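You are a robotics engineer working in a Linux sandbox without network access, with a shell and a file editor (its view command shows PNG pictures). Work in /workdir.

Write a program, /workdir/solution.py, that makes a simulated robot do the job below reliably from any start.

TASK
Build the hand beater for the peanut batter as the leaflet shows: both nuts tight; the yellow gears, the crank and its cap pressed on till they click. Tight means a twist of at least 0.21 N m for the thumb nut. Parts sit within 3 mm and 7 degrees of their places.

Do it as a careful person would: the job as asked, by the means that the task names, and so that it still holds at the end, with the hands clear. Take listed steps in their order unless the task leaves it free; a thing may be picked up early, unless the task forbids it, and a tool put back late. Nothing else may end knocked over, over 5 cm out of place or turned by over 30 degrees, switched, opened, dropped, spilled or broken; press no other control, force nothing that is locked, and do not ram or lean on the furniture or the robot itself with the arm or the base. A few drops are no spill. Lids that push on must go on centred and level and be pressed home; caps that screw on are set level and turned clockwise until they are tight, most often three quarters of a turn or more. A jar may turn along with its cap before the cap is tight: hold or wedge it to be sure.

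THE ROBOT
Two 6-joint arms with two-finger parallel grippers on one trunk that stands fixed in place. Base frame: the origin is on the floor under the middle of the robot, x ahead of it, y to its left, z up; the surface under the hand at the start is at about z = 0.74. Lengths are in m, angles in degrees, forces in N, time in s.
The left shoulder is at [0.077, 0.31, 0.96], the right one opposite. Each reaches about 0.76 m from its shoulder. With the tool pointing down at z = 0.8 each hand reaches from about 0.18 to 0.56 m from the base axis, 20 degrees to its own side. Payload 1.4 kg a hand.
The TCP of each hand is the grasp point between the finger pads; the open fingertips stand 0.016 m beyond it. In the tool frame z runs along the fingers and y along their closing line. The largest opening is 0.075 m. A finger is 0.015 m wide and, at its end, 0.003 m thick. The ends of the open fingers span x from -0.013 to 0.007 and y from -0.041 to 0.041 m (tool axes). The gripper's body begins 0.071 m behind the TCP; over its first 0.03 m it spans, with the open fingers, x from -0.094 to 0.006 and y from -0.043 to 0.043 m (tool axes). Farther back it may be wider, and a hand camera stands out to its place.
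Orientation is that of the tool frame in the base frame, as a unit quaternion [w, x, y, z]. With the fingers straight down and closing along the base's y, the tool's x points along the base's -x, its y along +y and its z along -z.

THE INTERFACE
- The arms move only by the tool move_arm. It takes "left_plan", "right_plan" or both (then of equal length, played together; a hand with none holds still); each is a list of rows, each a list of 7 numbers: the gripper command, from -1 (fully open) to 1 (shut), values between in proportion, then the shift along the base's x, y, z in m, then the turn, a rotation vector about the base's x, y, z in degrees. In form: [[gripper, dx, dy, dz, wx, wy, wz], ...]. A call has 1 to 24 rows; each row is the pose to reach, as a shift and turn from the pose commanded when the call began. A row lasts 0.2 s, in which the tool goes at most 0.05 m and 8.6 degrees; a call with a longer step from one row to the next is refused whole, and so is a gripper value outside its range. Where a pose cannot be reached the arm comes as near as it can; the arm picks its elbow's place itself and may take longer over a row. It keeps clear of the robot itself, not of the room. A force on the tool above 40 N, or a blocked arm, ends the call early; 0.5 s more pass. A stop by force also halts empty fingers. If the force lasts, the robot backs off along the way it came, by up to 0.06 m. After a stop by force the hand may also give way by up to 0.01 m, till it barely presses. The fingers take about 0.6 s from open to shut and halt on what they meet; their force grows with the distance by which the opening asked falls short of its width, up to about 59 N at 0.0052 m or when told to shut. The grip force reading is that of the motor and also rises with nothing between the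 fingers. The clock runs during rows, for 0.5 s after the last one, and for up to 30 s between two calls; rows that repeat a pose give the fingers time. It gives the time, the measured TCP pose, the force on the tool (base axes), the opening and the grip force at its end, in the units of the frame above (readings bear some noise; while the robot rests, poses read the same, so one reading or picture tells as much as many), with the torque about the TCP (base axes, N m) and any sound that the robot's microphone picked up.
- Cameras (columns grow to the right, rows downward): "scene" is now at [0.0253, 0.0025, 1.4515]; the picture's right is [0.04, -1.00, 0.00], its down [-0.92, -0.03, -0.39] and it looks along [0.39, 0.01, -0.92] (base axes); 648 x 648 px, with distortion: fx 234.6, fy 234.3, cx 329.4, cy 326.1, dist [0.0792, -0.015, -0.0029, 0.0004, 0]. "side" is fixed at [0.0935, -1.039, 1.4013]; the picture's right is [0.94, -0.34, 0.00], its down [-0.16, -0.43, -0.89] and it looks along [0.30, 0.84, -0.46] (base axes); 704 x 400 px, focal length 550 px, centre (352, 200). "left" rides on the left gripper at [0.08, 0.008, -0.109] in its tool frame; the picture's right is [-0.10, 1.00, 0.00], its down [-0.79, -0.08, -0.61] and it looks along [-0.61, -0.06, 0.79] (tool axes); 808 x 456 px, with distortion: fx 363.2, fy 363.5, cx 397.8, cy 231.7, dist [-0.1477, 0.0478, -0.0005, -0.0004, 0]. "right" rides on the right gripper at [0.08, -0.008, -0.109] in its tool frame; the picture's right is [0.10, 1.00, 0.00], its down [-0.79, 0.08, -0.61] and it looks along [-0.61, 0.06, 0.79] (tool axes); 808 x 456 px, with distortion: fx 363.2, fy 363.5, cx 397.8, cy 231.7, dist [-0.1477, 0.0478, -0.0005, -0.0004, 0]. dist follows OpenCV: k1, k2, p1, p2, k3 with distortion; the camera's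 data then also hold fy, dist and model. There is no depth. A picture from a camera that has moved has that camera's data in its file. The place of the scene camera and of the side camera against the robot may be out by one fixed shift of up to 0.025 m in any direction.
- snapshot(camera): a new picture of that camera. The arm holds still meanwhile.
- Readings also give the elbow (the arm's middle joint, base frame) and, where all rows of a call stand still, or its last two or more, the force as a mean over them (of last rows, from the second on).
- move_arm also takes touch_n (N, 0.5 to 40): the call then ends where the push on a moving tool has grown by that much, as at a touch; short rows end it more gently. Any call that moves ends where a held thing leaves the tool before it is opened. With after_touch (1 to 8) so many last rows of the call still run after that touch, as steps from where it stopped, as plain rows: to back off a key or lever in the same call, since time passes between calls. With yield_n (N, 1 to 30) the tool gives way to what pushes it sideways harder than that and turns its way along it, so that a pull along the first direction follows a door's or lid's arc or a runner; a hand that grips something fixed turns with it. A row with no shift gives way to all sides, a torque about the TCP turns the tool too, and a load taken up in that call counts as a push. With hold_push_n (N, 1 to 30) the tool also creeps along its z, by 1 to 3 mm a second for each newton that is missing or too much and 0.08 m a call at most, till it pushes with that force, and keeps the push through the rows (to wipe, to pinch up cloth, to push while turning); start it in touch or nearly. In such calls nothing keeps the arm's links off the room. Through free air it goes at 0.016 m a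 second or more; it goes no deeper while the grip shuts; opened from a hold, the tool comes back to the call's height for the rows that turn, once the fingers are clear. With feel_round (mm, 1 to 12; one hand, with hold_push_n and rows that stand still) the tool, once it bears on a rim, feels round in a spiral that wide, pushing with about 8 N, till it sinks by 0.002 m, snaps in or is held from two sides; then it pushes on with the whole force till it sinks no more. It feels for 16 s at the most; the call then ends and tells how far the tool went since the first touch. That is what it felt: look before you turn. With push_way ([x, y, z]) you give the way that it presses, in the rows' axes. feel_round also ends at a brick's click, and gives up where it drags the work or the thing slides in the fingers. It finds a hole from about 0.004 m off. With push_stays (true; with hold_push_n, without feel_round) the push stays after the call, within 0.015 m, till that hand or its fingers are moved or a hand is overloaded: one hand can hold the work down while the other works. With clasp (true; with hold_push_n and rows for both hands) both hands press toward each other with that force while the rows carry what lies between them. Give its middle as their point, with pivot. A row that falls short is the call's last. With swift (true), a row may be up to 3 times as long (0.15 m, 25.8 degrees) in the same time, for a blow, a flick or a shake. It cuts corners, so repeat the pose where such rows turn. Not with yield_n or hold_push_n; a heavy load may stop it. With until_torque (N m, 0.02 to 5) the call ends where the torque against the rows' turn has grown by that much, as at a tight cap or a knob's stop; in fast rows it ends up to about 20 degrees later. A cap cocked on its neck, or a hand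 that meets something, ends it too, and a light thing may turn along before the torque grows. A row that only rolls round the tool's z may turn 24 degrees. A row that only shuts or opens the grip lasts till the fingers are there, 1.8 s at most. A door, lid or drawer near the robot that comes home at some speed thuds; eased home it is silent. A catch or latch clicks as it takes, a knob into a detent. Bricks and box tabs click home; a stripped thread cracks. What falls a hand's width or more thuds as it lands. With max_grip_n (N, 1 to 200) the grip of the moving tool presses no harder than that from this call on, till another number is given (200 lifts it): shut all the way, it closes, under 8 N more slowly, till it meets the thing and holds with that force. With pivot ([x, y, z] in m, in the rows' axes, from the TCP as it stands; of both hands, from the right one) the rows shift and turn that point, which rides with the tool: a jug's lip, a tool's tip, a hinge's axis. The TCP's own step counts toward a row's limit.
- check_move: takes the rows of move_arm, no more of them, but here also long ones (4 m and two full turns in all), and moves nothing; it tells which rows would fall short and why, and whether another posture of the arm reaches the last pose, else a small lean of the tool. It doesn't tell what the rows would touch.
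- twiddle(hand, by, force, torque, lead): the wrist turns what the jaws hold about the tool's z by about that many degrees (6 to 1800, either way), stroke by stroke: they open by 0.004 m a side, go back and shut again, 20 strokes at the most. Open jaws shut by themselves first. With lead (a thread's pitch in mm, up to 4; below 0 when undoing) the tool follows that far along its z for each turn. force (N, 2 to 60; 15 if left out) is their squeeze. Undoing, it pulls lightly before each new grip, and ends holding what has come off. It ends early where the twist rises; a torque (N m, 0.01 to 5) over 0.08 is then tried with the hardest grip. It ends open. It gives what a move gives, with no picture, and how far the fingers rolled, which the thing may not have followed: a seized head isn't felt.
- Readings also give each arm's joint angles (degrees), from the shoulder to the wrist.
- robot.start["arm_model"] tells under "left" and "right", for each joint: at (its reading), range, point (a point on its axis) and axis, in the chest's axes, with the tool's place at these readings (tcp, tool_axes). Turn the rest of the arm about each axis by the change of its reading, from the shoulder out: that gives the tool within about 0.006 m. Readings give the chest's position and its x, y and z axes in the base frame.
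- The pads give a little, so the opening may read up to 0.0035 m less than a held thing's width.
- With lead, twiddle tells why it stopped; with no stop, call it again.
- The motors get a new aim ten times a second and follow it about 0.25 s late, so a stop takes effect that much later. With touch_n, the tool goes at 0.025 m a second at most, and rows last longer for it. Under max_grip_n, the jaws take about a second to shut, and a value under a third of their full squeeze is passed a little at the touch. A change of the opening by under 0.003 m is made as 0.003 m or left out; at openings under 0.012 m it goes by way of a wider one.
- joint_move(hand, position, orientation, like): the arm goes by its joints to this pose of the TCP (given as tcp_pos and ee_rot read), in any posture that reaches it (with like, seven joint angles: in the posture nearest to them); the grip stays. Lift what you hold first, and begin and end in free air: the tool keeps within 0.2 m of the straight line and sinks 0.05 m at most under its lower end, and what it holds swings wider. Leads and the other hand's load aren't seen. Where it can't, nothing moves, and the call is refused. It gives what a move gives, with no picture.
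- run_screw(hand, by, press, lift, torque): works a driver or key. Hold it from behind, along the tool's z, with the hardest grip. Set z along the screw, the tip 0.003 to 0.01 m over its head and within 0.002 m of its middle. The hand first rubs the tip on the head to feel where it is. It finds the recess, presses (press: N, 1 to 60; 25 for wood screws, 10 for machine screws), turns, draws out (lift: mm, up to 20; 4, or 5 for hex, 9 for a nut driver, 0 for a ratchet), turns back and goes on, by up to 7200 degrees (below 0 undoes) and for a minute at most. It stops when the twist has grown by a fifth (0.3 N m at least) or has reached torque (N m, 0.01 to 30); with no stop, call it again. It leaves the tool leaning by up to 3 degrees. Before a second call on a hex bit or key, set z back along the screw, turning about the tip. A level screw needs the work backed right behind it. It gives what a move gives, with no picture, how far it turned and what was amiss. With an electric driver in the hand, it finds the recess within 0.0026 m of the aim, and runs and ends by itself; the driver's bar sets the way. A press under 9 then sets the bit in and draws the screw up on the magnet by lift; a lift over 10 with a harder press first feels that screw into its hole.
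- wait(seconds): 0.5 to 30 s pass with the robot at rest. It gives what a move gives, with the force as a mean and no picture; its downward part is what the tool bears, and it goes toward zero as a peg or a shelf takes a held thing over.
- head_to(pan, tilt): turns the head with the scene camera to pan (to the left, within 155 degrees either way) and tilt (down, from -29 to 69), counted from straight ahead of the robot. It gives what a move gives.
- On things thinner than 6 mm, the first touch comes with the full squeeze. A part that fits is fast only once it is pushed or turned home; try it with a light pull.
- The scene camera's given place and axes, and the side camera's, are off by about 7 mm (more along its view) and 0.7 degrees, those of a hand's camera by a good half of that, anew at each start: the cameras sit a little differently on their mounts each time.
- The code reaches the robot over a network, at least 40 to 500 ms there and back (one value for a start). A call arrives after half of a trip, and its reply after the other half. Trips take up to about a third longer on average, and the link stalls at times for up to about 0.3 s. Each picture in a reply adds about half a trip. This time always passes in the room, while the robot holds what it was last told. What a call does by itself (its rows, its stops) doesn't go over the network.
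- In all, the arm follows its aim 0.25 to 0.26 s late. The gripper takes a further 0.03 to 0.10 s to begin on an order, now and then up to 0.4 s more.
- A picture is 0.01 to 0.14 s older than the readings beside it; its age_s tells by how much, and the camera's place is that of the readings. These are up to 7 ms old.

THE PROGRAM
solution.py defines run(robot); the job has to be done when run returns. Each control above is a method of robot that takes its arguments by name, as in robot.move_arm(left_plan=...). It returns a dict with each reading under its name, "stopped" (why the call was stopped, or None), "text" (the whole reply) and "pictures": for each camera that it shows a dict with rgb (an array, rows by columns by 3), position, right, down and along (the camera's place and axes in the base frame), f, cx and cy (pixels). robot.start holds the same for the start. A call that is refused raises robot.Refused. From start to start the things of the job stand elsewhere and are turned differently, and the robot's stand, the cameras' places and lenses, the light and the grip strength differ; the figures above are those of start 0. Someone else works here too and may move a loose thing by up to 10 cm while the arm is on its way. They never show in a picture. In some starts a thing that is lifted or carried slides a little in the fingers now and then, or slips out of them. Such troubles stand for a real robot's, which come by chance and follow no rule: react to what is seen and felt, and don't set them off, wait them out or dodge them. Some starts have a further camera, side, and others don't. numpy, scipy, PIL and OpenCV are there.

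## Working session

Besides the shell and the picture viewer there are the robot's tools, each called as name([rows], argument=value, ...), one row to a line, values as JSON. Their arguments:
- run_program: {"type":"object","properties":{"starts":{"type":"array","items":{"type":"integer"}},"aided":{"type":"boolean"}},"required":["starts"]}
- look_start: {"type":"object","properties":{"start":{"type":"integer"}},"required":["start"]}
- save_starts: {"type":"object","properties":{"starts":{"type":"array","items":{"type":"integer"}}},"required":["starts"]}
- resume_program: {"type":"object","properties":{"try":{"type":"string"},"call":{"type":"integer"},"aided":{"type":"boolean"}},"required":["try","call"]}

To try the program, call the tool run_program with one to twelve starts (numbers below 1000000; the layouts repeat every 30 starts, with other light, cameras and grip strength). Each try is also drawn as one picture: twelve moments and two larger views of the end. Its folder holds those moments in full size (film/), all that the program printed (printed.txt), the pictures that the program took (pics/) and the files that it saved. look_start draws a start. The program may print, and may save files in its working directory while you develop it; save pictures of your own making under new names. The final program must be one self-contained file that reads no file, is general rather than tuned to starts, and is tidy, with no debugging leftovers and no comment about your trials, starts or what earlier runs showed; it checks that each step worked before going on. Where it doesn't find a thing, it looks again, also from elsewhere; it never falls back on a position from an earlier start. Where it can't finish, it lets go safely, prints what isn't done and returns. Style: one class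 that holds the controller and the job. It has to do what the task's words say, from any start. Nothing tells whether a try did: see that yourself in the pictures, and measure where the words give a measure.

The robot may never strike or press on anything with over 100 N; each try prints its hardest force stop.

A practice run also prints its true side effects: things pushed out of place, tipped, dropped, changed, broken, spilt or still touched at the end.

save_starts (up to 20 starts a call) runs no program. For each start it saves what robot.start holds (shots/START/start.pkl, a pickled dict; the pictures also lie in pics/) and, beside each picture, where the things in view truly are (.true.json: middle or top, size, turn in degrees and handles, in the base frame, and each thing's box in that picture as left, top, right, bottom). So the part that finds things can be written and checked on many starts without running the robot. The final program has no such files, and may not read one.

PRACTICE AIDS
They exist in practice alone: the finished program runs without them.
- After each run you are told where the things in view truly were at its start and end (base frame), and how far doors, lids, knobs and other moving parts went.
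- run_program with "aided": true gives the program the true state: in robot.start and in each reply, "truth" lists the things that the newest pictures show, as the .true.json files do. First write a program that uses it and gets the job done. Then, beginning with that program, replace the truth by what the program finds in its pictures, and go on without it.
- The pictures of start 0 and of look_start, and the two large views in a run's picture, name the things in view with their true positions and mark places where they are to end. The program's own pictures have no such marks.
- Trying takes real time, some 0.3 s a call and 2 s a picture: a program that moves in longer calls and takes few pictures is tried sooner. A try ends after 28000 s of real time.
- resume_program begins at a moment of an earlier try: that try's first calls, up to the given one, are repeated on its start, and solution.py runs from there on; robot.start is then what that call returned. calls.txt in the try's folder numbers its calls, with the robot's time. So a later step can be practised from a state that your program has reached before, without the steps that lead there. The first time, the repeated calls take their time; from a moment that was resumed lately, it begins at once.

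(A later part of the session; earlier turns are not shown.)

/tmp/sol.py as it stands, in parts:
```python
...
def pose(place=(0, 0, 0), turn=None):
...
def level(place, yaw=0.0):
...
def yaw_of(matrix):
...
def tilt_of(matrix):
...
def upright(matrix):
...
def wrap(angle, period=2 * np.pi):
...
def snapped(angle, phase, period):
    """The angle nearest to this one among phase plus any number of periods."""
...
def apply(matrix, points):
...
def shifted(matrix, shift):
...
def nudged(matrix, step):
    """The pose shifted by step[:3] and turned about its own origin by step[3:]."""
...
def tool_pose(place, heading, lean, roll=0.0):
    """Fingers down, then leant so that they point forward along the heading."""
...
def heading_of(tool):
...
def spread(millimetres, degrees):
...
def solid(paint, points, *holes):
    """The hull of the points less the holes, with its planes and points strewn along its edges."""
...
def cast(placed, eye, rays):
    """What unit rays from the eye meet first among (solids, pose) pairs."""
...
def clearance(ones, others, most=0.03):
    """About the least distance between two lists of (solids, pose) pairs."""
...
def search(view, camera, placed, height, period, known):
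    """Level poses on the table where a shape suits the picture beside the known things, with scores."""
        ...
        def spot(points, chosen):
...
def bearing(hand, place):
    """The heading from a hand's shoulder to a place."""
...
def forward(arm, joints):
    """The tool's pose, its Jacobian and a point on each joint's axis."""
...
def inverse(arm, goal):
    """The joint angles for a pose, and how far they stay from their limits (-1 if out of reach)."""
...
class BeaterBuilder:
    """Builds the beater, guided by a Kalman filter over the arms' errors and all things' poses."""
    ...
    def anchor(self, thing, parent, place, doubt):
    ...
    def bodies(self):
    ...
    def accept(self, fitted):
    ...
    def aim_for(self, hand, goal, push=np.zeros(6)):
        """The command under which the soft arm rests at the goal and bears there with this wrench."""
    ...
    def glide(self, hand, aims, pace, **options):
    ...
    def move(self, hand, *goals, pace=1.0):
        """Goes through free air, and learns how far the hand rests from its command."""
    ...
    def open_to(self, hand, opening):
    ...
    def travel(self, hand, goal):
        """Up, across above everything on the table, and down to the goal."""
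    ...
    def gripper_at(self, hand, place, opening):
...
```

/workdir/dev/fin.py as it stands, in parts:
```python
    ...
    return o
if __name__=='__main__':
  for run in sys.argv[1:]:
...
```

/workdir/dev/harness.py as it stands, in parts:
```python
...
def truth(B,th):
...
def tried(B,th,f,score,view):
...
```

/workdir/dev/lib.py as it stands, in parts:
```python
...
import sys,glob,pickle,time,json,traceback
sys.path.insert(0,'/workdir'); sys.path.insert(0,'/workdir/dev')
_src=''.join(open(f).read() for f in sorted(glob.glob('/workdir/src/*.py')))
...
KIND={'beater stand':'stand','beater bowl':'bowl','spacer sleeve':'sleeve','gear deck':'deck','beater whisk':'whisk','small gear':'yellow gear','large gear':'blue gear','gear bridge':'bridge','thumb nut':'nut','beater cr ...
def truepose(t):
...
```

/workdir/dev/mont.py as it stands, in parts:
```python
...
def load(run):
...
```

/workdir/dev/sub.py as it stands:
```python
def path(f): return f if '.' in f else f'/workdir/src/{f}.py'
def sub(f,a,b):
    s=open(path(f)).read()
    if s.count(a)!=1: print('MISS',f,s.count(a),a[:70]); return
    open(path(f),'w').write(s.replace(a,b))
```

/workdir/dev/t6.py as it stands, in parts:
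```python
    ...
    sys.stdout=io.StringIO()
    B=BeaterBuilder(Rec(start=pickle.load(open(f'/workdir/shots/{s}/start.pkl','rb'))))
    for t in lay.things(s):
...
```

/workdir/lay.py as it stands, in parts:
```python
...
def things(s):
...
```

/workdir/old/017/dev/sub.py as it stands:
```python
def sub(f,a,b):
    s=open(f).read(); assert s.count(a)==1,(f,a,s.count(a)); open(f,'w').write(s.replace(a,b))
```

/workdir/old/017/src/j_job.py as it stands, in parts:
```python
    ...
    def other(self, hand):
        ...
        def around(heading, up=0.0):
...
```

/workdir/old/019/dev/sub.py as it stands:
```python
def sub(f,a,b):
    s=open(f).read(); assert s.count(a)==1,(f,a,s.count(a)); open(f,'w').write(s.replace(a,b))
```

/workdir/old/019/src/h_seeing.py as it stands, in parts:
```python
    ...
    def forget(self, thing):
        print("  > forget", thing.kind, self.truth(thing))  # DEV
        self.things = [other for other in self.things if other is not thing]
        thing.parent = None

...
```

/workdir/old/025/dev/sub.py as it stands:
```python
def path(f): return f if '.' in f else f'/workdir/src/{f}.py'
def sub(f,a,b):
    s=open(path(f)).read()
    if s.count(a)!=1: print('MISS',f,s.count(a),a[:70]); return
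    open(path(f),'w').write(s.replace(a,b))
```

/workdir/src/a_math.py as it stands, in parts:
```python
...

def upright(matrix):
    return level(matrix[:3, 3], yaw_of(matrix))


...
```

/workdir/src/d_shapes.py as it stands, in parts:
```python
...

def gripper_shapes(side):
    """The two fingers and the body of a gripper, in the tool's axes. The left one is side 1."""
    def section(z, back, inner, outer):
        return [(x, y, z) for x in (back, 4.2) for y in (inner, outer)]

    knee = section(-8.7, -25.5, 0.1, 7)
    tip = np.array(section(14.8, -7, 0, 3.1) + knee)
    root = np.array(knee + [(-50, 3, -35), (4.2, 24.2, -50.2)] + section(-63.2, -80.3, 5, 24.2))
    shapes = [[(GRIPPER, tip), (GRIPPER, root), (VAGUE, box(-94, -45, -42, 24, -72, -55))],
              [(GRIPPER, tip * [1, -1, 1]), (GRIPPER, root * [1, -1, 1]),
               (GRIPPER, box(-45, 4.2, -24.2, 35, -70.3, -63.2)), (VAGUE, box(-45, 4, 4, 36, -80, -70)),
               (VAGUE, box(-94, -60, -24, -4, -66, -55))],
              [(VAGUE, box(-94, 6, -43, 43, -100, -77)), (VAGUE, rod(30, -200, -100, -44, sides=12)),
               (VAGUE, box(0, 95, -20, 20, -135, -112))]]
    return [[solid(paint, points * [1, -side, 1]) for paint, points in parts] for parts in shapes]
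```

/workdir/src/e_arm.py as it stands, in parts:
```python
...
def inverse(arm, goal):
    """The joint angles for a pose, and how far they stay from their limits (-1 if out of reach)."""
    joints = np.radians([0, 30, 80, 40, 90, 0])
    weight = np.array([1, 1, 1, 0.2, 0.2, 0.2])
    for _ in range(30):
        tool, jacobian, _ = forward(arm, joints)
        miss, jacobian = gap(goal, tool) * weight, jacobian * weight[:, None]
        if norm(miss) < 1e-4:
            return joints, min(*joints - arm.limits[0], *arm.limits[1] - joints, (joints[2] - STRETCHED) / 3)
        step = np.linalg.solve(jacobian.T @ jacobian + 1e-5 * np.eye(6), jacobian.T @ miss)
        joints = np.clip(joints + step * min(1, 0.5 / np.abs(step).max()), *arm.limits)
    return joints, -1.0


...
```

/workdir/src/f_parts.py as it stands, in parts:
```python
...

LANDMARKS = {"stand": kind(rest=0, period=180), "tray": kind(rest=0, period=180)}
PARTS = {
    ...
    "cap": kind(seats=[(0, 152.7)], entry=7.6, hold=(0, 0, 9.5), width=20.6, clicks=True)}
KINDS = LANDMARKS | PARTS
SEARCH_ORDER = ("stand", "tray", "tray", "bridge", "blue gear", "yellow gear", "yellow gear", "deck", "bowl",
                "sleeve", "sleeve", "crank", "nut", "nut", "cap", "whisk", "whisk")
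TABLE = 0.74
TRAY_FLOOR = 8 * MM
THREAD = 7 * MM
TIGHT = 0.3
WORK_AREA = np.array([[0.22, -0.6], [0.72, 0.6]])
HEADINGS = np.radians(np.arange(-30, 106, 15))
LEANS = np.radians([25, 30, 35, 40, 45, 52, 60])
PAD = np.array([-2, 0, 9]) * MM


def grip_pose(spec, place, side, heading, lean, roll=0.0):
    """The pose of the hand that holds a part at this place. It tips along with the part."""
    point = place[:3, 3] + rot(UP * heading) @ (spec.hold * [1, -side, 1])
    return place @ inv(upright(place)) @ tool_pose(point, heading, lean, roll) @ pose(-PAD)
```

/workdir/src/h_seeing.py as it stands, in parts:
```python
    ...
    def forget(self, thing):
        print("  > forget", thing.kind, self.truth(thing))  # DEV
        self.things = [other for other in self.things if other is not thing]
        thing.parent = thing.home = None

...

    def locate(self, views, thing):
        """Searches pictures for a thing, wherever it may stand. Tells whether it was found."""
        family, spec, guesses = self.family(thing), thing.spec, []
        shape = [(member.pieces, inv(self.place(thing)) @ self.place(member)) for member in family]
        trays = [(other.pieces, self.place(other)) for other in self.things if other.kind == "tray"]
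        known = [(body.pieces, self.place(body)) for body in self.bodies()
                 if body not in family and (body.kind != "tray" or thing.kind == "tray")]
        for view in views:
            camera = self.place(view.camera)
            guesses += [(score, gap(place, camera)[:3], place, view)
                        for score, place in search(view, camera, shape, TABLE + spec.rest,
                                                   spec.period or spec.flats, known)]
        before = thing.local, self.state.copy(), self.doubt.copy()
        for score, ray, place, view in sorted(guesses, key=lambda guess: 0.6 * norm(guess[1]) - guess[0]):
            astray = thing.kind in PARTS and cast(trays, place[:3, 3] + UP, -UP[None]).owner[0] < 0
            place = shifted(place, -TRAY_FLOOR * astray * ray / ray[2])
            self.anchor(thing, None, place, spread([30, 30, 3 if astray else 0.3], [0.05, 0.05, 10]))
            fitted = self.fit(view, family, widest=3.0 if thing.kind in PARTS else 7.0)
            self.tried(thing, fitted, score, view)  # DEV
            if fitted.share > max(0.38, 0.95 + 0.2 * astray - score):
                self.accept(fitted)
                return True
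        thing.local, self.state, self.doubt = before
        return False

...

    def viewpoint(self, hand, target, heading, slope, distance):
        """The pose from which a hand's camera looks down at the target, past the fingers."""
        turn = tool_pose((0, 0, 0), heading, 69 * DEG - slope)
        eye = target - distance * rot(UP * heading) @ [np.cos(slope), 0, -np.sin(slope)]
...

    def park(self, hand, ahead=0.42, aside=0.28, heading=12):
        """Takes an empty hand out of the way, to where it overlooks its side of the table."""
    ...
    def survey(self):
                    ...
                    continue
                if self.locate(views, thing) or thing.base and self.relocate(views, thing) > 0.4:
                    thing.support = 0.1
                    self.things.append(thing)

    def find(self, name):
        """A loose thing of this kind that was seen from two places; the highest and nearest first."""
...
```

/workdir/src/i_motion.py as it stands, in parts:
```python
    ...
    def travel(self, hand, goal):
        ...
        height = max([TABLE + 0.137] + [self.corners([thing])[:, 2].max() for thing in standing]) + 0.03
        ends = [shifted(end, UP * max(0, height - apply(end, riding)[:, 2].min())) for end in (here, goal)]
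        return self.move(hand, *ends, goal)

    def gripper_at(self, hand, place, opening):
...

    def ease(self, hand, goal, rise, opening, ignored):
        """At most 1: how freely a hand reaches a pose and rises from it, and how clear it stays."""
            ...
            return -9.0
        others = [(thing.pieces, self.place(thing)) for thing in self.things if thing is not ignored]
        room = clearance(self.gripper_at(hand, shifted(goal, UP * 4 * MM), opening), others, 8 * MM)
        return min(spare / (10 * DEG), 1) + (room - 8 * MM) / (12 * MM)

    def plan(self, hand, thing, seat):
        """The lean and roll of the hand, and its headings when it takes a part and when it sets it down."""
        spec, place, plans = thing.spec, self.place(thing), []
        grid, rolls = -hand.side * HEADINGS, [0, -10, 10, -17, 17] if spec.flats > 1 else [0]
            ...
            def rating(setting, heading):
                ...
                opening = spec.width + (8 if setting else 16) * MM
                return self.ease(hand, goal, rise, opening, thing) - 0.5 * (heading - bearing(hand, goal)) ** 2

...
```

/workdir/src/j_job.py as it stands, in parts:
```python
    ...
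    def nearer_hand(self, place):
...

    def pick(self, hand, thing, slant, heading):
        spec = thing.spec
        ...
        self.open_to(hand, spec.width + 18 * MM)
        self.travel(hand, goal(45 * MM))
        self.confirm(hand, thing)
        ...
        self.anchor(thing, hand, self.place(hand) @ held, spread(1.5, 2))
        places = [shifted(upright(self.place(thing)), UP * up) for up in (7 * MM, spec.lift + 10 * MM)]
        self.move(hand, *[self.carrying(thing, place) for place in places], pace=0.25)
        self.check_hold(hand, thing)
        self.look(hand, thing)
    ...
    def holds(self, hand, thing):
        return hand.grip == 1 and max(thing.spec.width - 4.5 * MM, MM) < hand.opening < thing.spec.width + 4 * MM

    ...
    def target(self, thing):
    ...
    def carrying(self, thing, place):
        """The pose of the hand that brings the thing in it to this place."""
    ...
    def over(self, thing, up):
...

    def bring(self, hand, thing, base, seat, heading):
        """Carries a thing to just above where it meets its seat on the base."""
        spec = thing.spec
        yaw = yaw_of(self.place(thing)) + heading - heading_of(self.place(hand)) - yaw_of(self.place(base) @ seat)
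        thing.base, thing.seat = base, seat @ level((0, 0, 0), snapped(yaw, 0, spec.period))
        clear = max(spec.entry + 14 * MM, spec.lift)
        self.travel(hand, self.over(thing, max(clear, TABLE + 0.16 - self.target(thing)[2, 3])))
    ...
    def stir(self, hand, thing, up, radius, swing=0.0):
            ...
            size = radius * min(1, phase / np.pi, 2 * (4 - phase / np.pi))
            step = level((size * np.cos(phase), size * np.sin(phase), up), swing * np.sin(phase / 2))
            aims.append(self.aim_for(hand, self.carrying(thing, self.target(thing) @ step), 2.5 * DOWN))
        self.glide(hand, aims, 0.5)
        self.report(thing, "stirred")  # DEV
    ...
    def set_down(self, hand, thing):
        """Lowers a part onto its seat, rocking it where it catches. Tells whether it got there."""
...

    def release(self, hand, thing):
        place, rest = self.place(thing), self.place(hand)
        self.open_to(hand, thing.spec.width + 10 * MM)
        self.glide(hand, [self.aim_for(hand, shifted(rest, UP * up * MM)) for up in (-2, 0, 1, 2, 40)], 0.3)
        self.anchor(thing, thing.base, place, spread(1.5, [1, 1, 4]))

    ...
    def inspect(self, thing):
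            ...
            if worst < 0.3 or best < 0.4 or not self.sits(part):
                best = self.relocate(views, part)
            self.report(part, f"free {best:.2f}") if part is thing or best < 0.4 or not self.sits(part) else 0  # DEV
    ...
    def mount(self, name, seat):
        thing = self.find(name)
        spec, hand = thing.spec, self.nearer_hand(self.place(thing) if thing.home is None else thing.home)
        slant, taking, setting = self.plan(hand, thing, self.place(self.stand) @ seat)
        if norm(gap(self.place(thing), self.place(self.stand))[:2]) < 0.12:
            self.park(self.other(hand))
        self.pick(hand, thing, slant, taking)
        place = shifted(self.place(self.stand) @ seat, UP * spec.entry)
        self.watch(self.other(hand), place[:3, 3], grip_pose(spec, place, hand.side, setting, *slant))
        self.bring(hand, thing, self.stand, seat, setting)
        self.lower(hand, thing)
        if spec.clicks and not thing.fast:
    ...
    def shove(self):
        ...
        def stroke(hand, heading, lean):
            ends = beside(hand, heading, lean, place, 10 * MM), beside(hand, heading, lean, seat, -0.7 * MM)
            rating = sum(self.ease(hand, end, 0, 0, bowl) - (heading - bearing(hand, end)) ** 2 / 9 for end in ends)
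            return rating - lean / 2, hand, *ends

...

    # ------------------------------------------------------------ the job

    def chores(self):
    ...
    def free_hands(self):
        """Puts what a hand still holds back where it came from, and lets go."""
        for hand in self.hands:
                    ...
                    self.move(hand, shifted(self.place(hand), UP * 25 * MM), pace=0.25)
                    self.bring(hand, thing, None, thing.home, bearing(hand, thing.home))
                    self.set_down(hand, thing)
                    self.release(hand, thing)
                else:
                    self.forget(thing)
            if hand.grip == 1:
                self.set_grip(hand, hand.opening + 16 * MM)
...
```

View /workdir/v/a.png

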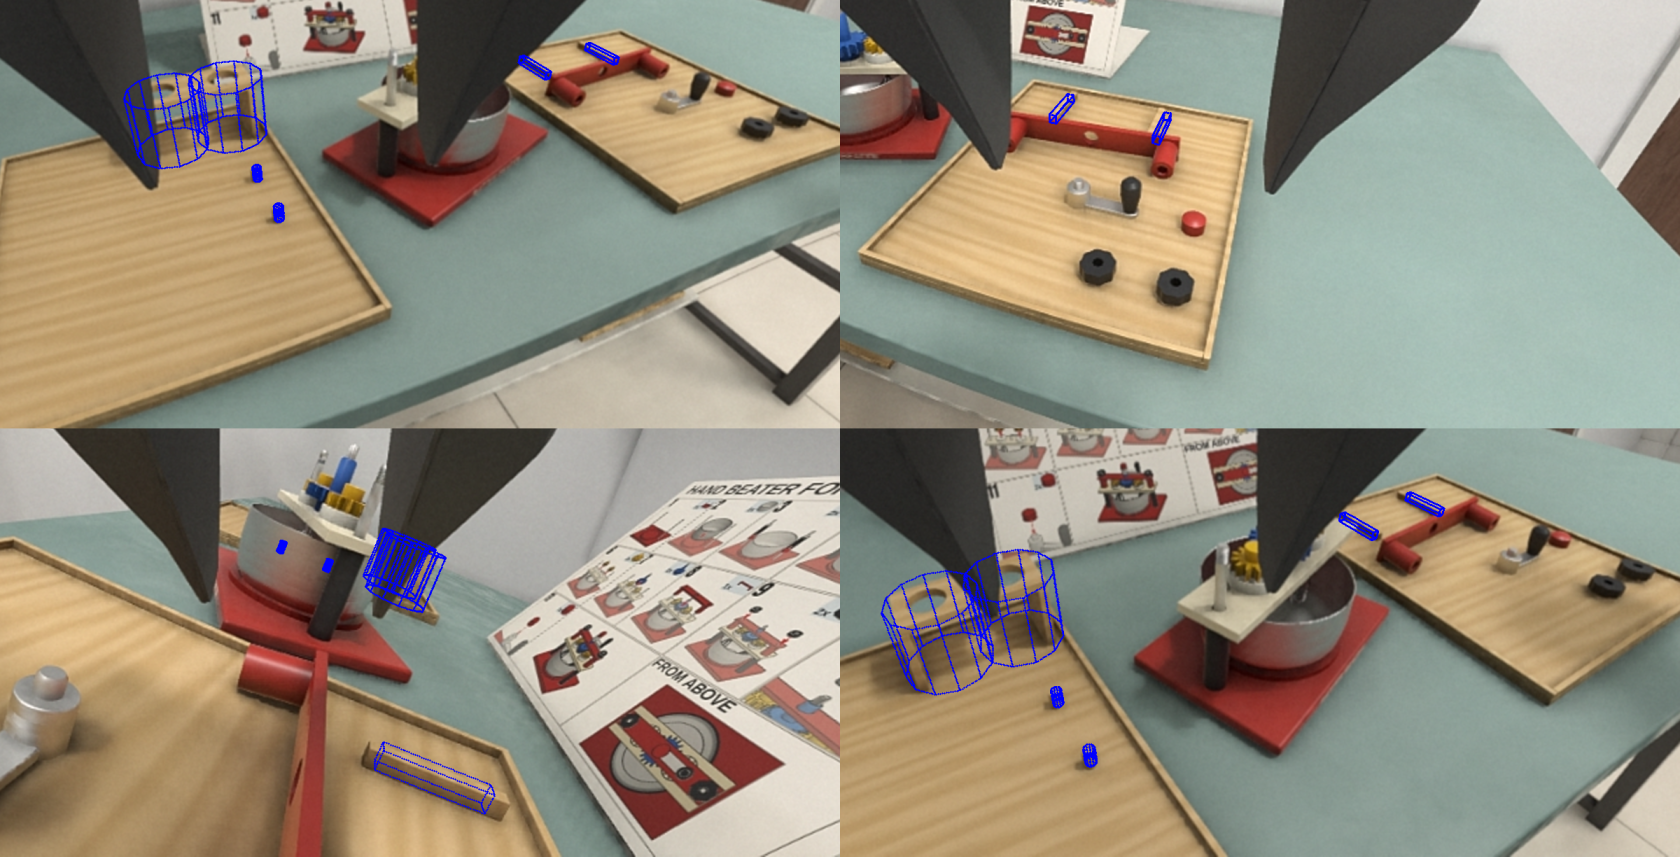

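```bash
cd /workdir && cat > /tmp/e1.py <<'E'
import sys; sys.path.insert(0,'/workdir/dev')
from sub import sub
sub('d_shapes','''def gripper_shapes(side):''','''FIXTURES = {"sleeve": [solid(WOOD, rod(4, 0, 14, sides=12))], "whisk": [solid(WOOD, rod(36, -68, 0, sides=12))],
            "deck": [solid(WOOD, box(x - 4, x + 4, -32, 32, -10, 0)) for x in (-60, 60)]}


def gripper_shapes(side):''')
sub('f_parts','''KINDS = LANDMARKS | PARTS
''','''KINDS = LANDMARKS | PARTS
FALLEN = {
    "sleeve": fallen(lies=[90], holds=[(0, 50), (0, 25)], width=18, tips=0),
    "whisk": fallen(lies=[85], holds=[(0, 18)], width=8, tips=0),
    "yellow gear": fallen(lies=[90, 133, 180], holds=[(0, 7)], width=33, tips=45),
    "blue gear": fallen(lies=[41, 90, 117], holds=[(0, 42)], width=14, tips=20),
    "bridge": fallen(lies=[85, 180], holds=[(80, 10), (-80, 10)], width=21, tips=15),
    "nut": fallen(lies=[90, 180], holds=[(0, 9)], width=26, tips=20),
    "crank": fallen(lies=[-89, 89], holds=[(0, 13)], width=20.6, tips=15),
    "cap": fallen(lies=[90, 180], holds=[(0, 7)], width=20.6, tips=30)}
''')
sub('f_parts','''LANDMARKS = {''','''def fallen(lies, holds, width, tips):
    """In mm and degrees. lies: the turns about its x in which it comes to rest. holds: where the pads
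    may go then, along and up from the foot. tips: the tilt from which it drops back onto its foot."""
    return Rec(lies=np.radians(lies), holds=[np.array([x, 0, z]) * MM for x, z in holds], width=width * MM,
               tips=tips * DEG)


LANDMARKS = {''')
sub('f_parts','''LEANS = ''','''CIRCLE = np.radians(np.arange(-180, 180, 10))
LEANS = ''')
sub('f_parts','''def grip_pose(''','''def tipped(pieces, turn):
    """The pose in which a shape, turned by this vector, rests on the ground with its middle over the origin."""
    corners = np.vstack([piece.corners for piece in pieces]) @ rot(turn).T
    return pose(-corners.min(0) - np.ptp(corners, axis=0) * [0.5, 0.5, 0], rot(turn))


def grip_pose(''')

# ---- seeing
sub('h_seeing','thing.parent = thing.home = None','thing.parent = None')
s=open('/workdir/src/h_seeing.py').read()
a=s.index('    def locate(self'); b=s.index('    def viewpoint(')
s=s[:a]+'''    def sightings(self, views, thing, lie=0.0):
        """The places on the trays and the table where a thing, tipped over by this angle, may be."""
        family, spec = self.family(thing), thing.spec
        lying = tipped(thing.pieces, (lie, 0, 0)) if lie else np.eye(4)
        height, period = (TRAY_FLOOR, 2 * np.pi) if lie else (spec.rest, spec.period or spec.flats)
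        shape = [(member.pieces, lying @ inv(self.place(thing)) @ self.place(member)) for member in family]
        known = [(body.pieces, self.place(body)) for body in self.bodies()
                 if body not in family and (body.kind != "tray" or thing.kind == "tray")]
        guesses = []
        for view in views:
            camera = self.place(view.camera)
            for score, place in search(view, camera, shape, TABLE + height, period, known):
                ray, astray = gap(place, camera)[:3], thing.kind in PARTS and not self.over_tray(place)
                guesses.append(Rec(place=shifted(place, -TRAY_FLOOR * astray * ray / ray[2]) @ lying,
                                   score=score, distance=norm(ray), astray=astray, view=view))
        return guesses

    def over_tray(self, place):
        trays = [(thing.pieces, self.place(thing)) for thing in self.things if thing.kind == "tray"]
        return cast(trays, place[:3, 3] + UP, -UP[None]).owner[0] >= 0

    def locate(self, views, thing):
        """Searches pictures for a thing, wherever it may stand. Tells whether it was found."""
        before = thing.local, self.state.copy(), self.doubt.copy()
        for guess in sorted(self.sightings(views, thing), key=lambda guess: 0.6 * guess.distance - guess.score):
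            self.anchor(thing, None, guess.place, spread([30, 30, 3 if guess.astray else 0.3], [0.05, 0.05, 10]))
            fitted = self.fit(guess.view, self.family(thing), widest=3.0 if thing.kind in PARTS else 7.0)
            self.tried(thing, fitted, guess.score, guess.view)  # DEV
            if fitted.share > max(0.38, 0.95 + 0.2 * guess.astray - guess.score):
                self.accept(fitted)
                return True
        thing.local, self.state, self.doubt = before
        return False

    def near_seat(self, thing):
        """Guesses for a part in its seat and near it, tipped or shifted to any side."""
        seat = self.target(thing)
        places = [nudged(seat, np.r_[way * shift * MM + UP * 5 * MM, np.cross(UP, way) * tip * DEG])
                  for way in around(np.eye(3)[0], 10) for shift, tip in ((0, 26), (13, 0), (30, 0))]
        return [(seat, 2, 0.05), (self.place(thing), 2, 0)] + [(place, 7, 0) for place in places]

    def anywhere(self, views, thing):
        """Guesses for a part that has been handled, and so may have fallen over."""
        lies = [0, *FALLEN[thing.kind].lies] if thing.kind in FALLEN else [0]
        guesses = [guess for lie in lies for guess in self.sightings(views, thing, lie)]
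        return ([(guess.place, 4, 0.5 * (guess.score - 0.5) - 0.1 * guess.astray) for guess in guesses]
                + (self.near_seat(thing) if thing.base else []))

    def relocate(self, views, thing, guesses):
        """Fits a part to the pictures from each guess (place, doubt, favour) and keeps the best. Gives the
        share of its outline that is found there."""
        before, outcomes = (self.state, self.doubt), [(0, 0, self.place(thing))]
        for place, doubt, favour in guesses:
            self.state, self.doubt = (array.copy() for array in before)
            self.anchor(thing, thing.parent, place, spread([doubt, doubt, doubt / 3], doubt))
            fits = [self.accept(self.fit(view, [thing], widest=14.0)) for view in views * 2][len(views):]
            share = np.nansum([fit.share * fit.count for fit in fits]) / (sum(fit.count for fit in fits) + 10)
            outcomes.append((share + favour, share + min(favour, 0), self.place(thing)))
            print("   near", thing.kind, len(outcomes), f"{share:.2f}{favour:+.2f}", np.array([(f.share, f.count) for f in fits]).ravel(), (self.place(thing)[:3, 3] / MM).round(), round(tilt_of(self.place(thing)) / DEG), round(np.arctan2(*self.place(thing)[1::-1, 2]) / DEG), self.truth(thing)[:50]) if share + favour > 0.36 or doubt == 2 else 0  # DEV
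        self.state, self.doubt = before
        _, share, place = max(outcomes, key=lambda outcome: outcome[0])
        self.anchor(thing, thing.parent, place, spread(1, 2))
        return share

'''+s[b:]
open('/workdir/src/h_seeing.py','w').write(s)
sub('h_seeing','''                if self.locate(views, thing) or thing.base and self.relocate(views, thing) > 0.4:
''','''                if (self.locate(views, thing) if thing.home is None
                        else self.relocate(views, thing, self.anywhere(views, thing)) > 0.38):
''')
sub('j_job','best = self.relocate(views, part)','best = self.relocate(views, part, self.near_seat(part))')

# ---- motion
sub('i_motion','''        ends = [shifted(end, UP * max(0, height - apply(end, riding)[:, 2].min())) for end in (here, goal)]
        return self.move(hand, *ends, goal)
''','''
        def raised(place):
            return shifted(place, UP * max(0, height - apply(place, riding)[:, 2].min()))

        way = [raised(here), raised(goal)]
        if norm(gap(goal, here)[3:]) > 70 * DEG:
            joints = np.linspace(*[inverse(hand.arm, end)[0] for end in (here, goal)], 7)
            way[1:1] = [raised(pose(point, forward(hand.arm, angles)[0][:3, :3]))
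                        for point, angles in zip(np.linspace(way[0], way[1], 7)[1:-1, :3, 3], joints[1:])]
        return self.move(hand, *way, goal)
''')
sub('i_motion','''        others = [(thing.pieces, self.place(thing)) for thing in self.things if thing is not ignored]
        room = clearance(self.gripper_at(hand, shifted(goal, UP * 4 * MM), opening), others, 8 * MM)
        return min(spare / (10 * DEG), 1) + (room - 8 * MM) / (12 * MM)
''','''        room = clearance(self.gripper_at(hand, shifted(goal, UP * 4 * MM), opening), obstacles, 8 * MM)
        return min(spare / (10 * DEG), 1) + (room - 8 * MM) / (12 * MM) + min(room, 0) / (3 * MM)
''')
sub('i_motion','''    def ease(self, hand, goal, rise, opening, ignored):''','''    def obstacles(self, ignored=None):
        """The table, what is on it, and the fixtures on which parts lay ready."""
        homes = [(thing.kind, self.place(thing) if thing.home is None else thing.home) for thing in self.kit]
        return ([([TABLE_TOP], pose(UP * TABLE))]
                + [(thing.pieces, self.place(thing)) for thing in self.things if thing is not ignored]
                + [(FIXTURES[name], home) for name, home in homes if name in FIXTURES])

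    def ease(self, hand, goal, rise, opening, obstacles):''')
sub('i_motion','spec, place, plans = thing.spec, self.place(thing), []','spec, place, obstacles, plans = thing.spec, self.place(thing), self.obstacles(thing), []')
sub('i_motion','self.ease(hand, goal, rise, opening, thing)','self.ease(hand, goal, rise, opening, obstacles)')
sub('j_job','''            rating = sum(self.ease(hand, end, 0, 0, bowl) - (heading - bearing(hand, end)) ** 2 / 9 for end in ends)
''','''            rating = sum(self.ease(hand, end, 0, 0, self.obstacles(bowl)) - (heading - bearing(hand, end)) ** 2 / 9
                         for end in ends)
''')
sub('d_shapes','FIXTURES = {','TABLE_TOP = solid(TEAL, box(200, 900, -800, 800, -100, 0))\nFIXTURES = {')

# ---- job
s=open('/workdir/src/j_job.py').read()
a=s.index('    def pick(self'); b=s.index('        self.travel(hand, goal(45 * MM))')
s=s[:a]+'''    def has_fallen(self, thing):
        return thing.kind in FALLEN and tilt_of(self.place(thing)) > 35 * DEG

    def pick(self, hand, thing, grip, width):
        """Takes a part up. grip gives the hand's pose for the part's, and width what the pads close on."""
        def goal(up=0.0):
            return shifted(grip(self.place(thing)), UP * up)

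        thing.width = width
        self.open_to(hand, width + 18 * MM)
'''+s[b:]
open('/workdir/src/j_job.py','w').write(s)
sub('j_job','''        places = [shifted(upright(self.place(thing)), UP * up) for up in (7 * MM, spec.lift + 10 * MM)]
        self.move(hand, *[self.carrying(thing, place) for place in places], pace=0.25)
''','''        place = self.place(thing) if self.has_fallen(thing) else upright(self.place(thing))
        self.move(hand, *[self.carrying(thing, shifted(place, UP * up))
                          for up in (7 * MM, thing.spec.lift + 10 * MM)], pace=0.25)
''')
sub('j_job','max(thing.spec.width - 4.5 * MM, MM) < hand.opening < thing.spec.width + 4 * MM','max(thing.width - 4.5 * MM, MM) < hand.opening < thing.width + 4 * MM')
sub('j_job','''    def bring(self, hand, thing, base, seat, heading):
        """Carries a thing to just above where it meets its seat on the base."""
        spec = thing.spec
        yaw = yaw_of(self.place(thing)) + heading - heading_of(self.place(hand)) - yaw_of(self.place(base) @ seat)
        thing.base, thing.seat = base, seat @ level((0, 0, 0), snapped(yaw, 0, spec.period))
''','''    def bring(self, hand, thing, base, seat):
        """Carries a thing to just above where it meets its seat on the base."""
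        spec, thing.base, thing.seat = thing.spec, base, seat
''')
sub('j_job','''            step = level((size * np.cos(phase), size * np.sin(phase), up), swing * np.sin(phase / 2))
            aims.append(self.aim_for(hand, self.carrying(thing, self.target(thing) @ step), 2.5 * DOWN))
''','''            step = [size * np.cos(phase), size * np.sin(phase), up, 0, 0, swing * np.sin(phase / 2)]
            aims.append(self.aim_for(hand, self.carrying(thing, nudged(self.target(thing), step)), 2.5 * DOWN))
''')
sub('j_job','''    def release(self, hand, thing):
        place, rest = self.place(thing), self.place(hand)
        self.open_to(hand, thing.spec.width + 10 * MM)
        self.glide(hand, [self.aim_for(hand, shifted(rest, UP * up * MM)) for up in (-2, 0, 1, 2, 40)], 0.3)
''','''    def release(self, hand, thing, way=UP):
        place, rest = self.place(thing), self.place(hand)
        self.open_to(hand, thing.width + 10 * MM)
        steps = [UP * up * MM for up in (-2, 0, 1, 2)] + [way * 40 * MM]
        self.glide(hand, [self.aim_for(hand, shifted(rest, step)) for step in steps], 0.3)
''')
sub('j_job','''        thing = self.find(name)
        spec, hand = thing.spec, self.nearer_hand(self.place(thing) if thing.home is None else thing.home)
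''','''        thing = self.find(name)
        if self.has_fallen(thing):
            return self.turn_over(thing)
        spec, hand = thing.spec, self.nearer_hand(self.place(thing) if thing.home is None else thing.home)
''')
sub('j_job','''        self.pick(hand, thing, slant, taking)
''','''
        def grip(place):
            return grip_pose(spec, place, hand.side, snapped(taking, yaw_of(place), spec.flats), *slant)

        self.pick(hand, thing, grip, spec.width)
''')
sub('j_job','''        self.bring(hand, thing, self.stand, seat, setting)
''','''        yaw = yaw_of(self.place(thing)) + setting - heading_of(self.place(hand)) - yaw_of(self.place(self.stand))
        self.bring(hand, thing, self.stand, seat @ level((0, 0, 0), snapped(yaw, 0, spec.period)))
''')
sub('j_job','''                    self.bring(hand, thing, None, thing.home, bearing(hand, thing.home))
                    self.set_down(hand, thing)
                    self.release(hand, thing)
                else:
                    self.forget(thing)
''','''                    self.put_down(hand, thing)
                self.forget(thing)
''')
sub('j_job','"""Puts what a hand still holds back where it came from, and lets go."""','"""Puts down what a hand still holds, and lets go. It is then looked for anew."""')
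sub('j_job','''    # ------------------------------------------------------------ the job
''','''    # ------------------------------------------------------------ putting down and standing up

    def berth(self, hand, thing, hold):
        """The best place, after its rating, to put down a part that is held so: on its foot if the arm can
        turn it that far, else lying crosswise to the arm, from where it can be stood up next."""
        spec, fall, obstacles = thing.spec, FALLEN.get(thing.kind), self.obstacles(thing)
        axis = rot(UP * snapped(heading_of(hold) + np.pi / 2, 0, min(spec.period, np.pi)))[:, 0]
        tilts = {0.0, *np.outer([1, -1], [fall.tips / 2, fall.tips, *fall.lies]).flat} if fall else {0.0}
        spots = [apply(self.place(tray), (x, y, TRAY_FLOOR)) for tray in self.things if tray.kind == "tray"
                 for x, y in product(np.linspace(-0.1, 0.1, 7), np.linspace(-0.12, 0.12, 8))]
        choices, best = [], (-5.0, None)
        for tilt, yaw in product(tilts, CIRCLE):
            lying = level((0, 0, 0), yaw) @ tipped(thing.pieces, axis * tilt)
            racked = thing.kind == "whisk" and not tilt
            for place in [level(thing.home[:3, 3], yaw)] if racked else [shifted(lying, spot) for spot in spots]:
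                away = place[:3, 3] - [*hand.arm.points[0, :2], TABLE]
                cost = abs(tilt) + 2 * abs(norm(away) - 0.38) * (not racked)
                if abs(tilt) > 50 * DEG:
                    cost += 0.5 + abs(place[:3, 2] @ away / norm(away) + 0.3)
                if tilt_of(place @ hold) > 110 * DEG and norm(away) < 0.6:
                    choices.append((cost, racked, place))
        for cost, racked, place in sorted(choices, key=lambda choice: choice[0]):
            if 1 - cost < best[0]:
                break
            if racked or clearance([(thing.pieces, shifted(place, UP * 9 * MM))], obstacles, 9 * MM) > 8 * MM:
                rating = self.ease(hand, place @ hold, spec.lift, thing.width + 10 * MM, obstacles) - cost
                best = max(best, (rating, place), key=lambda entry: entry[0])
        return best

    def put_down(self, hand, thing):
        rating, place = self.berth(hand, thing, inv(self.place(thing)) @ self.place(hand))
        print("   berth", round(rating, 2), place is not None and (place[:3, 3], round(tilt_of(place) / DEG), round(heading_of(self.carrying(thing, place)) / DEG)))  # DEV
        self.bring(hand, thing, None, thing.home if place is None else place)
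        self.set_down(hand, thing)
        self.release(hand, thing, -self.place(hand)[:3, 2])

    def turn_over(self, thing):
        """Takes up a fallen part with the grip in which it can best be stood up again."""
        fall, place, obstacles = FALLEN[thing.kind], self.place(thing), self.obstacles()
        hand, thing.width, plans = self.nearer_hand(place), fall.width, []
        headings = CIRCLE if thing.kind != "bridge" else np.radians([-90, 90])
        for lean in np.radians(np.arange(-180, 180, 6)):
            holds = [tool_pose(point, heading, lean) @ pose(-PAD) for point in fall.holds
                     for heading in {snapped(heading, np.pi / 2, thing.spec.flats) for heading in headings}]
            rated = [(self.ease(hand, place @ hold, 30 * MM, fall.width + 16 * MM, obstacles)
                      - abs((place @ hold)[2, 1]), hold)
                     for hold in holds if tilt_of(place @ hold) > 120 * DEG and abs((place @ hold)[2, 1]) < 0.4]
            rating, hold = max(rated, key=lambda entry: entry[0], default=(-9, None))
            if rating > -1:
                plans.append((rating + self.berth(hand, thing, hold)[0], hold))
                print("   grasp", round(lean / DEG), round(heading_of(place @ hold) / DEG), round(180 - tilt_of(place @ hold) / DEG), round(rating, 2), round(plans[-1][0] - rating, 2))  # DEV
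        if not plans:
            self.forget(thing)
            raise LookupError(f"the fallen {thing.kind} lies out of reach")
        _, hold = max(plans, key=lambda entry: entry[0])
        self.patience -= 1
        self.park(self.other(hand))
        self.pick(hand, thing, lambda place: place @ hold, fall.width)

    # ------------------------------------------------------------ the job
''')
E
python /tmp/e1.py && cd dev && python t6.py 0 3 9 17 26 && cat > r3.py <<'E'
# offline: planner on random fallen poses
from harness import *
import io
out=sys.stdout; rng=np.random.default_rng(int(sys.argv[1])); kinds=sys.argv[3:] or list(FALLEN)
def scene(s,kind):
    B=BeaterBuilder(Rec(start=pickle.load(open(f'/workdir/shots/{s}/start.pkl','rb')),truth=None))
    for t in lay.things(s):
        th=[x for x in B.kit if x.kind==KIND[t['name']] and x not in B.things][0]; B.anchor(th,None,truepose(t),U); B.things.append(th); th.support=1
    for k,sp in PARTS.items():
        for seat in sp.seats:
            th=B.find(k); th.home=B.place(th)
            if k==kind: return B,th
            B.anchor(th,B.stand,B.place(B.stand)@seat,U)
if __name__=='__main__':
  for kind in kinds:
    for n in range(int(sys.argv[2])):
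        s=rng.integers(30); B,th=scene(s,kind); lie=rng.choice(FALLEN[kind].lies)
        while True:
            P=level([*(th.home[:2,3]+rng.normal(0,.04,2)),TABLE+TRAY_FLOOR],rng.uniform(-3.14,3.14))@tipped(th.pieces,(lie,0,0))
            if B.over_tray(P) and clearance([(th.pieces,shifted(P,UP*.002))],B.obstacles(th),.002)>.001: break
        o=f'{kind} s{s} lie{lie/DEG:.0f} {P[:2,3]} foot{np.arctan2(-P[1,2],-P[0,2])/DEG:.0f}'; t0=time.time()
        for step in range(4):
            B.anchor(th,None,P,U); got=[]
            B.park=lambda *a:0; B.pick=lambda h,t,g,w: got.append((h,g(np.eye(4))))
            sys.stdout=io.StringIO() if not os.environ.get('V') else out
            try: B.turn_over(th)
            except LookupError: o+=' NOGRASP'; break
            h,hold=got[0]; r,Q=B.berth(h,th,hold)
            d=lambda T:f'h{heading_of(T)/DEG:.0f} l{np.arcsin(-T[2,0])/DEG:.0f} r{np.arcsin(T[2,1])/DEG:.0f}'
            o+=f' | {d(P@hold)} e{B.ease(h,P@hold,.03,th.width+.016,B.obstacles()):.1f}'
            if Q is None: o+=' NOBERTH'; break
            o+=f' > {d(Q@hold)} t{tilt_of(Q)/DEG:.0f} e{B.ease(h,Q@hold,th.spec.lift,th.width+.01,B.obstacles(th)):.1f}'; P=Q
            if tilt_of(Q)<=FALLEN[kind].tips+.01: break
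        print(o,f'{time.time()-t0:.0f}s',file=out,flush=True)
E
timeout 500 python r3.py 0 1
```

```text
0 0.506 0.018 -82 n7 n7
3 0.459 0.072 -91 n7 n7
9 0.504 0.038 -81 n7 n5
17 0.507 0.073 -75 n7 n5
26 0.506 0.073 -69 n7 n3
```

```bash
cd /workdir && cat > /tmp/e2.py <<'E'
import sys; sys.path.insert(0,'/workdir/dev')
from sub import sub
sub('d_shapes','FIXTURES = {','''TRAY_WALLS = [solid(WOOD, wall) for wall in [box(-139, 139, -159, 159, 0, 8)]
              + around(box(133, 139, -159, 159, 0, 18), 2) + around(box(-139, 139, 153, 159, 0, 18), 2)]
FIXTURES = {''')
sub('i_motion','''                + [(thing.pieces, self.place(thing)) for thing in self.things if thing is not ignored]
''','''                + [(TRAY_WALLS if thing.kind == "tray" else thing.pieces, self.place(thing))
                   for thing in self.things if thing is not ignored]
''')
s=open('/workdir/src/j_job.py').read()
a=s.index('    def berth(self'); b=s.index('    # ------------------------------------------------------------ the job')
s=s[:a]+'''    def berth(self, hand, thing, hold):
        """Where to put down a part that is held so: on its foot if the arm can turn it that far, else lying
        crosswise to the arm, from where it can be stood up next. None if there is no such place."""
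        spec, fall, obstacles = thing.spec, FALLEN.get(thing.kind), self.obstacles(thing)
        axis = rot(UP * snapped(heading_of(hold) + np.pi / 2, 0, min(spec.period, np.pi)))[:, 0]
        tilts = np.outer([fall.tips / 2, fall.tips, *fall.lies], [1, -1]).flat if fall else []
        spots = [apply(self.place(tray), (x, y, TRAY_FLOOR)) for tray in self.things if tray.kind == "tray"
                 for x, y in product(np.linspace(-0.1, 0.1, 6), np.linspace(-0.12, 0.12, 7))]
        spots = sorted(spots, key=lambda spot: norm(spot[:2] - hand.arm.points[0, :2] - [0.36, 0]))[:24]

        def rating(place, racked):
            ease = self.ease(hand, place @ hold, spec.lift, thing.width + 10 * MM, obstacles)
            lifted = [(thing.pieces, shifted(place, UP * 6 * MM))]
            if ease < 0.2 or not racked and clearance(lifted, obstacles, 6 * MM) < 5 * MM:
                return -9.0
            return ease - 2 * abs((place[:3, 2] @ rot(UP * bearing(hand, place)))[0] + 0.25) * self.lies(place)

        for tilt in sorted({0.0, *tilts}, key=abs):
            lying, racked = tipped(thing.pieces, axis * tilt), thing.kind == "whisk" and not tilt
            if racked:
                places = [thing.home]
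            elif clearance(self.gripper_at(hand, lying @ hold, thing.width), [([TABLE_TOP], np.eye(4))]) > -2 * MM:
                places = [shifted(lying, spot) for spot in spots]
            else:
                continue
            for place in places:
                turned = [nudged(place, np.eye(6)[5] * yaw) for yaw in CIRCLE]
                ratings = [rating(place, racked) for place in turned]
                if max(ratings) > -0.5:
                    return turned[np.argmax(ratings)]
        return None

    def put_down(self, hand, thing):
        place = self.berth(hand, thing, inv(self.place(thing)) @ self.place(hand))
        print("   berth", place is not None and (place[:3, 3], round(tilt_of(place) / DEG), round(heading_of(self.carrying(thing, place)) / DEG)))  # DEV
        self.bring(hand, thing, None, thing.home if place is None else place)
        self.set_down(hand, thing)
        self.release(hand, thing, -self.place(hand)[:3, 2])

    def turn_over(self, thing):
        """Takes up a fallen part with the grip in which it can best be stood up again."""
        fall, place, obstacles = FALLEN[thing.kind], self.place(thing), self.obstacles()
        hand, thing.width, plans = self.nearer_hand(place), fall.width, []
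        headings = {round(snapped(heading, np.pi / 2, thing.spec.flats), 3) for heading in CIRCLE}

        def rating(hold):
            goal = place @ hold
            if tilt_of(goal) < 120 * DEG or abs(goal[2, 1]) > 0.4:
                return -9.0
            return self.ease(hand, goal, 30 * MM, fall.width + 16 * MM, obstacles) - 2 * abs(goal[2, 1])

        for lean in sorted(np.radians(np.arange(-180, 180, 5)), key=lambda lean: abs(lean - 10 * DEG)):
            hold = max((tool_pose(point, heading, lean) @ pose(-PAD)
                        for point, heading in product(fall.holds, headings)), key=rating)
            berth = self.berth(hand, thing, hold) if len(plans) < 6 and rating(hold) > -1 else None
            if berth is not None:
                plans.append((rating(hold) - tilt_of(berth) - 0.2 * self.lies(berth), hold))
                print("   grasp", round(lean / DEG), round(heading_of(place @ hold) / DEG), round(180 - tilt_of(place @ hold) / DEG), round(rating(hold), 2), round(tilt_of(berth) / DEG))  # DEV
        if not plans:
            self.forget(thing)
            raise LookupError(f"the fallen {thing.kind} lies out of reach")
        _, hold = max(plans, key=lambda entry: entry[0])
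        self.patience -= 1
        self.park(self.other(hand))
        self.pick(hand, thing, lambda place: place @ hold, fall.width)

'''+s[b:]
s=s.replace('self.lies(place)','toppled(place)').replace('self.lies(berth)','toppled(berth)')
open('/workdir/src/j_job.py','w').write(s)
sub('j_job','''    def has_fallen(self, thing):
        return thing.kind in FALLEN and tilt_of(self.place(thing)) > 35 * DEG

''','')
sub('j_job','if self.has_fallen(thing) else upright','if toppled(self.place(thing)) else upright')
sub('j_job','        if self.has_fallen(thing):','        if name in FALLEN and toppled(self.place(thing)):')
sub('a_math','def upright(matrix):','''def toppled(matrix):
    return tilt_of(matrix) > 55 * DEG


def upright(matrix):''')
sub('f_parts','lies=[41, 90, 117]','lies=[90, 117]')
E
python /tmp/e2.py && cd dev && (timeout 280 python r3.py 0 3 sleeve whisk "yellow gear" "blue gear" > /tmp/a.txt 2>&1 & timeout 280 python r3.py 0 3 bridge nut crank cap > /tmp/b.txt 2>&1; wait; cat /tmp/a.txt /tmp/b.txt)
```

```text
Traceback (most recent call last):
  File "/workdir/dev/r3.py", line 28, in <module>
    h,hold=got[0]; r,Q=B.berth(h,th,hold)
                   ^^^
ValueError: too many values to unpack (expected 2)
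```

```bash
cd /workdir/dev && sed -i 's/r,Q=B.berth/Q=B.berth/' r3.py && cat > /tmp/p.py <<'E'
import sys,signal,cProfile,pstats,runpy
sys.path.insert(0,'/workdir/dev'); sys.argv=['r3.py']+sys.argv[1:]
def h(*a): raise KeyboardInterrupt
signal.signal(signal.SIGALRM,h); signal.alarm(60)
p=cProfile.Profile(); p.enable()
try: runpy.run_path('/workdir/dev/r3.py',run_name='__main__')
except KeyboardInterrupt: pass
p.disable(); pstats.Stats(p,stream=sys.__stdout__).sort_stats('cumtime').print_stats('all_',10)
E
(V=1 python /tmp/p.py 0 1 sleeve > /tmp/a.txt 2>&1 & V=1 python /tmp/p.py 0 1 bridge > /tmp/b.txt 2>&1; wait; cat /tmp/a.txt /tmp/b.txt | grep -v '^$' | cut -c1-150)
```

```text
   grasp 55 39 36 -0.24 0
   grasp 60 39 31 0.16 0
   grasp 65 39 25 0.45 0
   grasp 70 39 20 0.54 90
   grasp 75 39 15 0.64 90
   grasp 80 39 10 0.75 90
sleeve s25 lie90 [0.41 0.24] foot-141 | h39 l-25 r-0 e0.4 > h40 l65 r0 t0 e0.4 48s
         64108151 function calls (63944211 primitive calls) in 48.657 seconds
   Ordered by: cumulative time
   List reduced from 2316 to 77 due to restriction <'all_'>
   List reduced from 77 to 10 due to restriction <10>
   ncalls  tottime  percall  cumtime  percall filename:lineno(function)
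     3325    0.015    0.000   47.678    0.014 /tmp/all_8092.py:1050(ease)
        1    0.001    0.001   47.587   47.587 /tmp/all_8092.py:1417(turn_over)
     9975    0.016    0.000   42.500    0.004 /tmp/all_8092.py:1052(<genexpr>)
     6650    0.052    0.000   42.457    0.006 /tmp/all_8092.py:937(reading_at)
        7    0.008    0.001   41.239    5.891 /tmp/all_8092.py:1378(berth)
     2844    0.018    0.000   41.170    0.014 /tmp/all_8092.py:1388(rating)
     6652    1.833    0.000   37.084    0.006 /tmp/all_8092.py:515(inverse)
   155016    5.741    0.000   23.037    0.000 /tmp/all_8092.py:503(forward)
   148364    0.495    0.000    9.880    0.000 /tmp/all_8092.py:79(gap)
   148364    1.966    0.000    7.994    0.000 /tmp/all_8092.py:25(rotvec)
         71842579 function calls (71207846 primitive calls) in 60.000 seconds
   Ordered by: cumulative time
   List reduced from 2247 to 48 due to restriction <'all_'>
   List reduced from 48 to 10 due to restriction <10>
   ncalls  tottime  percall  cumtime  percall filename:lineno(function)
   619819    1.658    0.000   26.400    0.000 /tmp/all_8093.py:851(over_tray)
   619819    3.481    0.000   23.720    0.000 /tmp/all_8093.py:610(tipped)
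   619819    5.203    0.000   16.812    0.000 /tmp/all_8093.py:183(cast)
  2479471    1.200    0.000   12.088    0.000 /tmp/all_8093.py:21(rot)
1239736/619876    1.829    0.000    7.931    0.000 /tmp/all_8093.py:659(place)
   619835    0.731    0.000    5.753    0.000 /tmp/all_8093.py:37(level)
   619862    1.545    0.000    5.122    0.000 /tmp/all_8093.py:74(nudged)
  1859628    1.808    0.000    4.829    0.000 /tmp/all_8093.py:29(pose)
   619892    1.306    0.000    1.366    0.000 /tmp/all_8093.py:66(apply)
   1115/4    0.001    0.000    0.473    0.118 <frozen importlib._bootstrap>:480(_call_with_frames_removed)
```

```bash
cd /workdir/dev && cat > /tmp/e3.py <<'E'
import sys; sys.path.insert(0,'/workdir/dev')
from sub import sub
sub('/workdir/dev/r3.py',"s=rng.integers(30); B,th","s=rng.choice([s for s in range(30) if sum('tray' in t['name'] for t in lay.things(s))==2 and len(lay.things(s))>=17]); B,th")
sub('e_arm','''        joints = np.clip(joints + step * min(1, 0.5 / np.abs(step).max()), *arm.limits)
''','''        before, joints = joints, np.clip(joints + step * min(1, 0.5 / np.abs(step).max()), *arm.limits)
        if norm(joints - before) < 1e-5:
            break
''')
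E
python /tmp/e3.py; python -c "
from lib import *
print([len(lay.things(s)) for s in range(30)]); print([t for t in lay.things(0) if 'tray' in t['name']])"
```

```text
[16, 16, 16, 16, 16, 16, 16, 16, 16, 16, 16, 16, 16, 16, 16, 16, 16, 16, 16, 16, 16, 16, 16, 16, 16, 16, 16, 16, 16, 16]
[{'name': 'gear tray', 'centre': [0.499, -0.267, 0.749], 'size': [0.28, 0.32, 0.018], 'yaw': -91.0, 'tilt': 0, 'foot_top_z': [0.74, 0.758], 'box': [305, 246, 514, 370]}]
```

```bash
cd /workdir/dev && cat > /tmp/e3.py <<'E'
import sys; sys.path.insert(0,'/workdir/dev')
from sub import sub
sub('/workdir/dev/r3.py',"s=rng.choice([s for s in range(30) if sum('tray' in t['name'] for t in lay.things(s))==2 and len(lay.things(s))>=17]); B,th","s=rng.integers(30); B,th")
sub('/workdir/dev/r3.py',"    for k,sp in PARTS.items():","""    B.things=[t for t in B.things if t.kind!='tray']
    for th,k,o in((B.kit[1],'bridge',(.02,-.033,-.008)),(B.kit[2],'bowl',(.005,.075,-.008))): B.anchor(th,None,B.place(B.find(k))@pose(o),U); B.things.append(th)
    for k,sp in PARTS.items():""")
sub('j_job','''        def rating(place, racked):
            ease =''','''        def rating(place, racked):
            if abs(wrap(heading_of(place @ hold) - bearing(hand, place))) > 120 * DEG:
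                return -9.0
            ease =''')
E
python /tmp/e3.py; (timeout 400 python r3.py 0 3 sleeve whisk "yellow gear" "blue gear" > /tmp/a.txt 2>&1 & timeout 400 python r3.py 0 3 bridge nut crank cap > /tmp/b.txt 2>&1; wait; cat /tmp/a.txt /tmp/b.txt)
```

```text
sleeve s25 lie90 [0.41 0.24] foot-141 | h39 l-25 r-0 e0.4 > h40 l65 r0 t0 e0.4 18s
sleeve s19 lie90 [0.43 0.32] foot39 | h39 l40 r-0 e0.7 > h-90 l-50 r0 t0 e0.9 30s
sleeve s20 lie90 [0.54 0.34] foot32 | h32 l50 r-0 e0.4 > h-90 l-40 r0 t0 e1.0 6s
whisk s17 lie85 [0.51 0.31] foot41 | h41 l55 r-0 e0.4 > h119 l-30 r0 t0 e0.9 4s
whisk s3 lie85 [0.49 0.34] foot-171 | h9 l25 r-0 e-0.2 > h-80 l25 r0 t85 e0.6 | h-80 l0 r0 e0.5 > h-50 l85 r0 t0 e0.7 19s
whisk s2 lie85 [0.61 0.41] foot80 | h81 l15 r-10 e-0.6 > h70 l15 r-0 t85 e1.0 | h70 l60 r-0 e0.4 > h122 l-25 r0 t0 e0.7 21s
yellow gear s17 lie180 [ 0.38 -0.09] foot-44 | h-84 l-30 r-0 e0.7 > h80 l59 r10 t90 e0.5 | h80 l-10 r-0 e-0.2 > h-40 l58 r-0 t23 e1.0 276s
yellow gear s17 lie90 [ 0.39 -0.14] foot-57 | h123 l-35 r-0 e0.9 > h40 l55 r0 t0 e0.5 18s
bridge s25 lie180 [ 0.52 -0.16] foot-84 | h96 l-40 r-0 e1.0 > h100 l55 r-0 t85 e0.2 | h-80 l30 r-0 e0.7 > h-50 l-40 r-0 t15 e0.4 366s
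```

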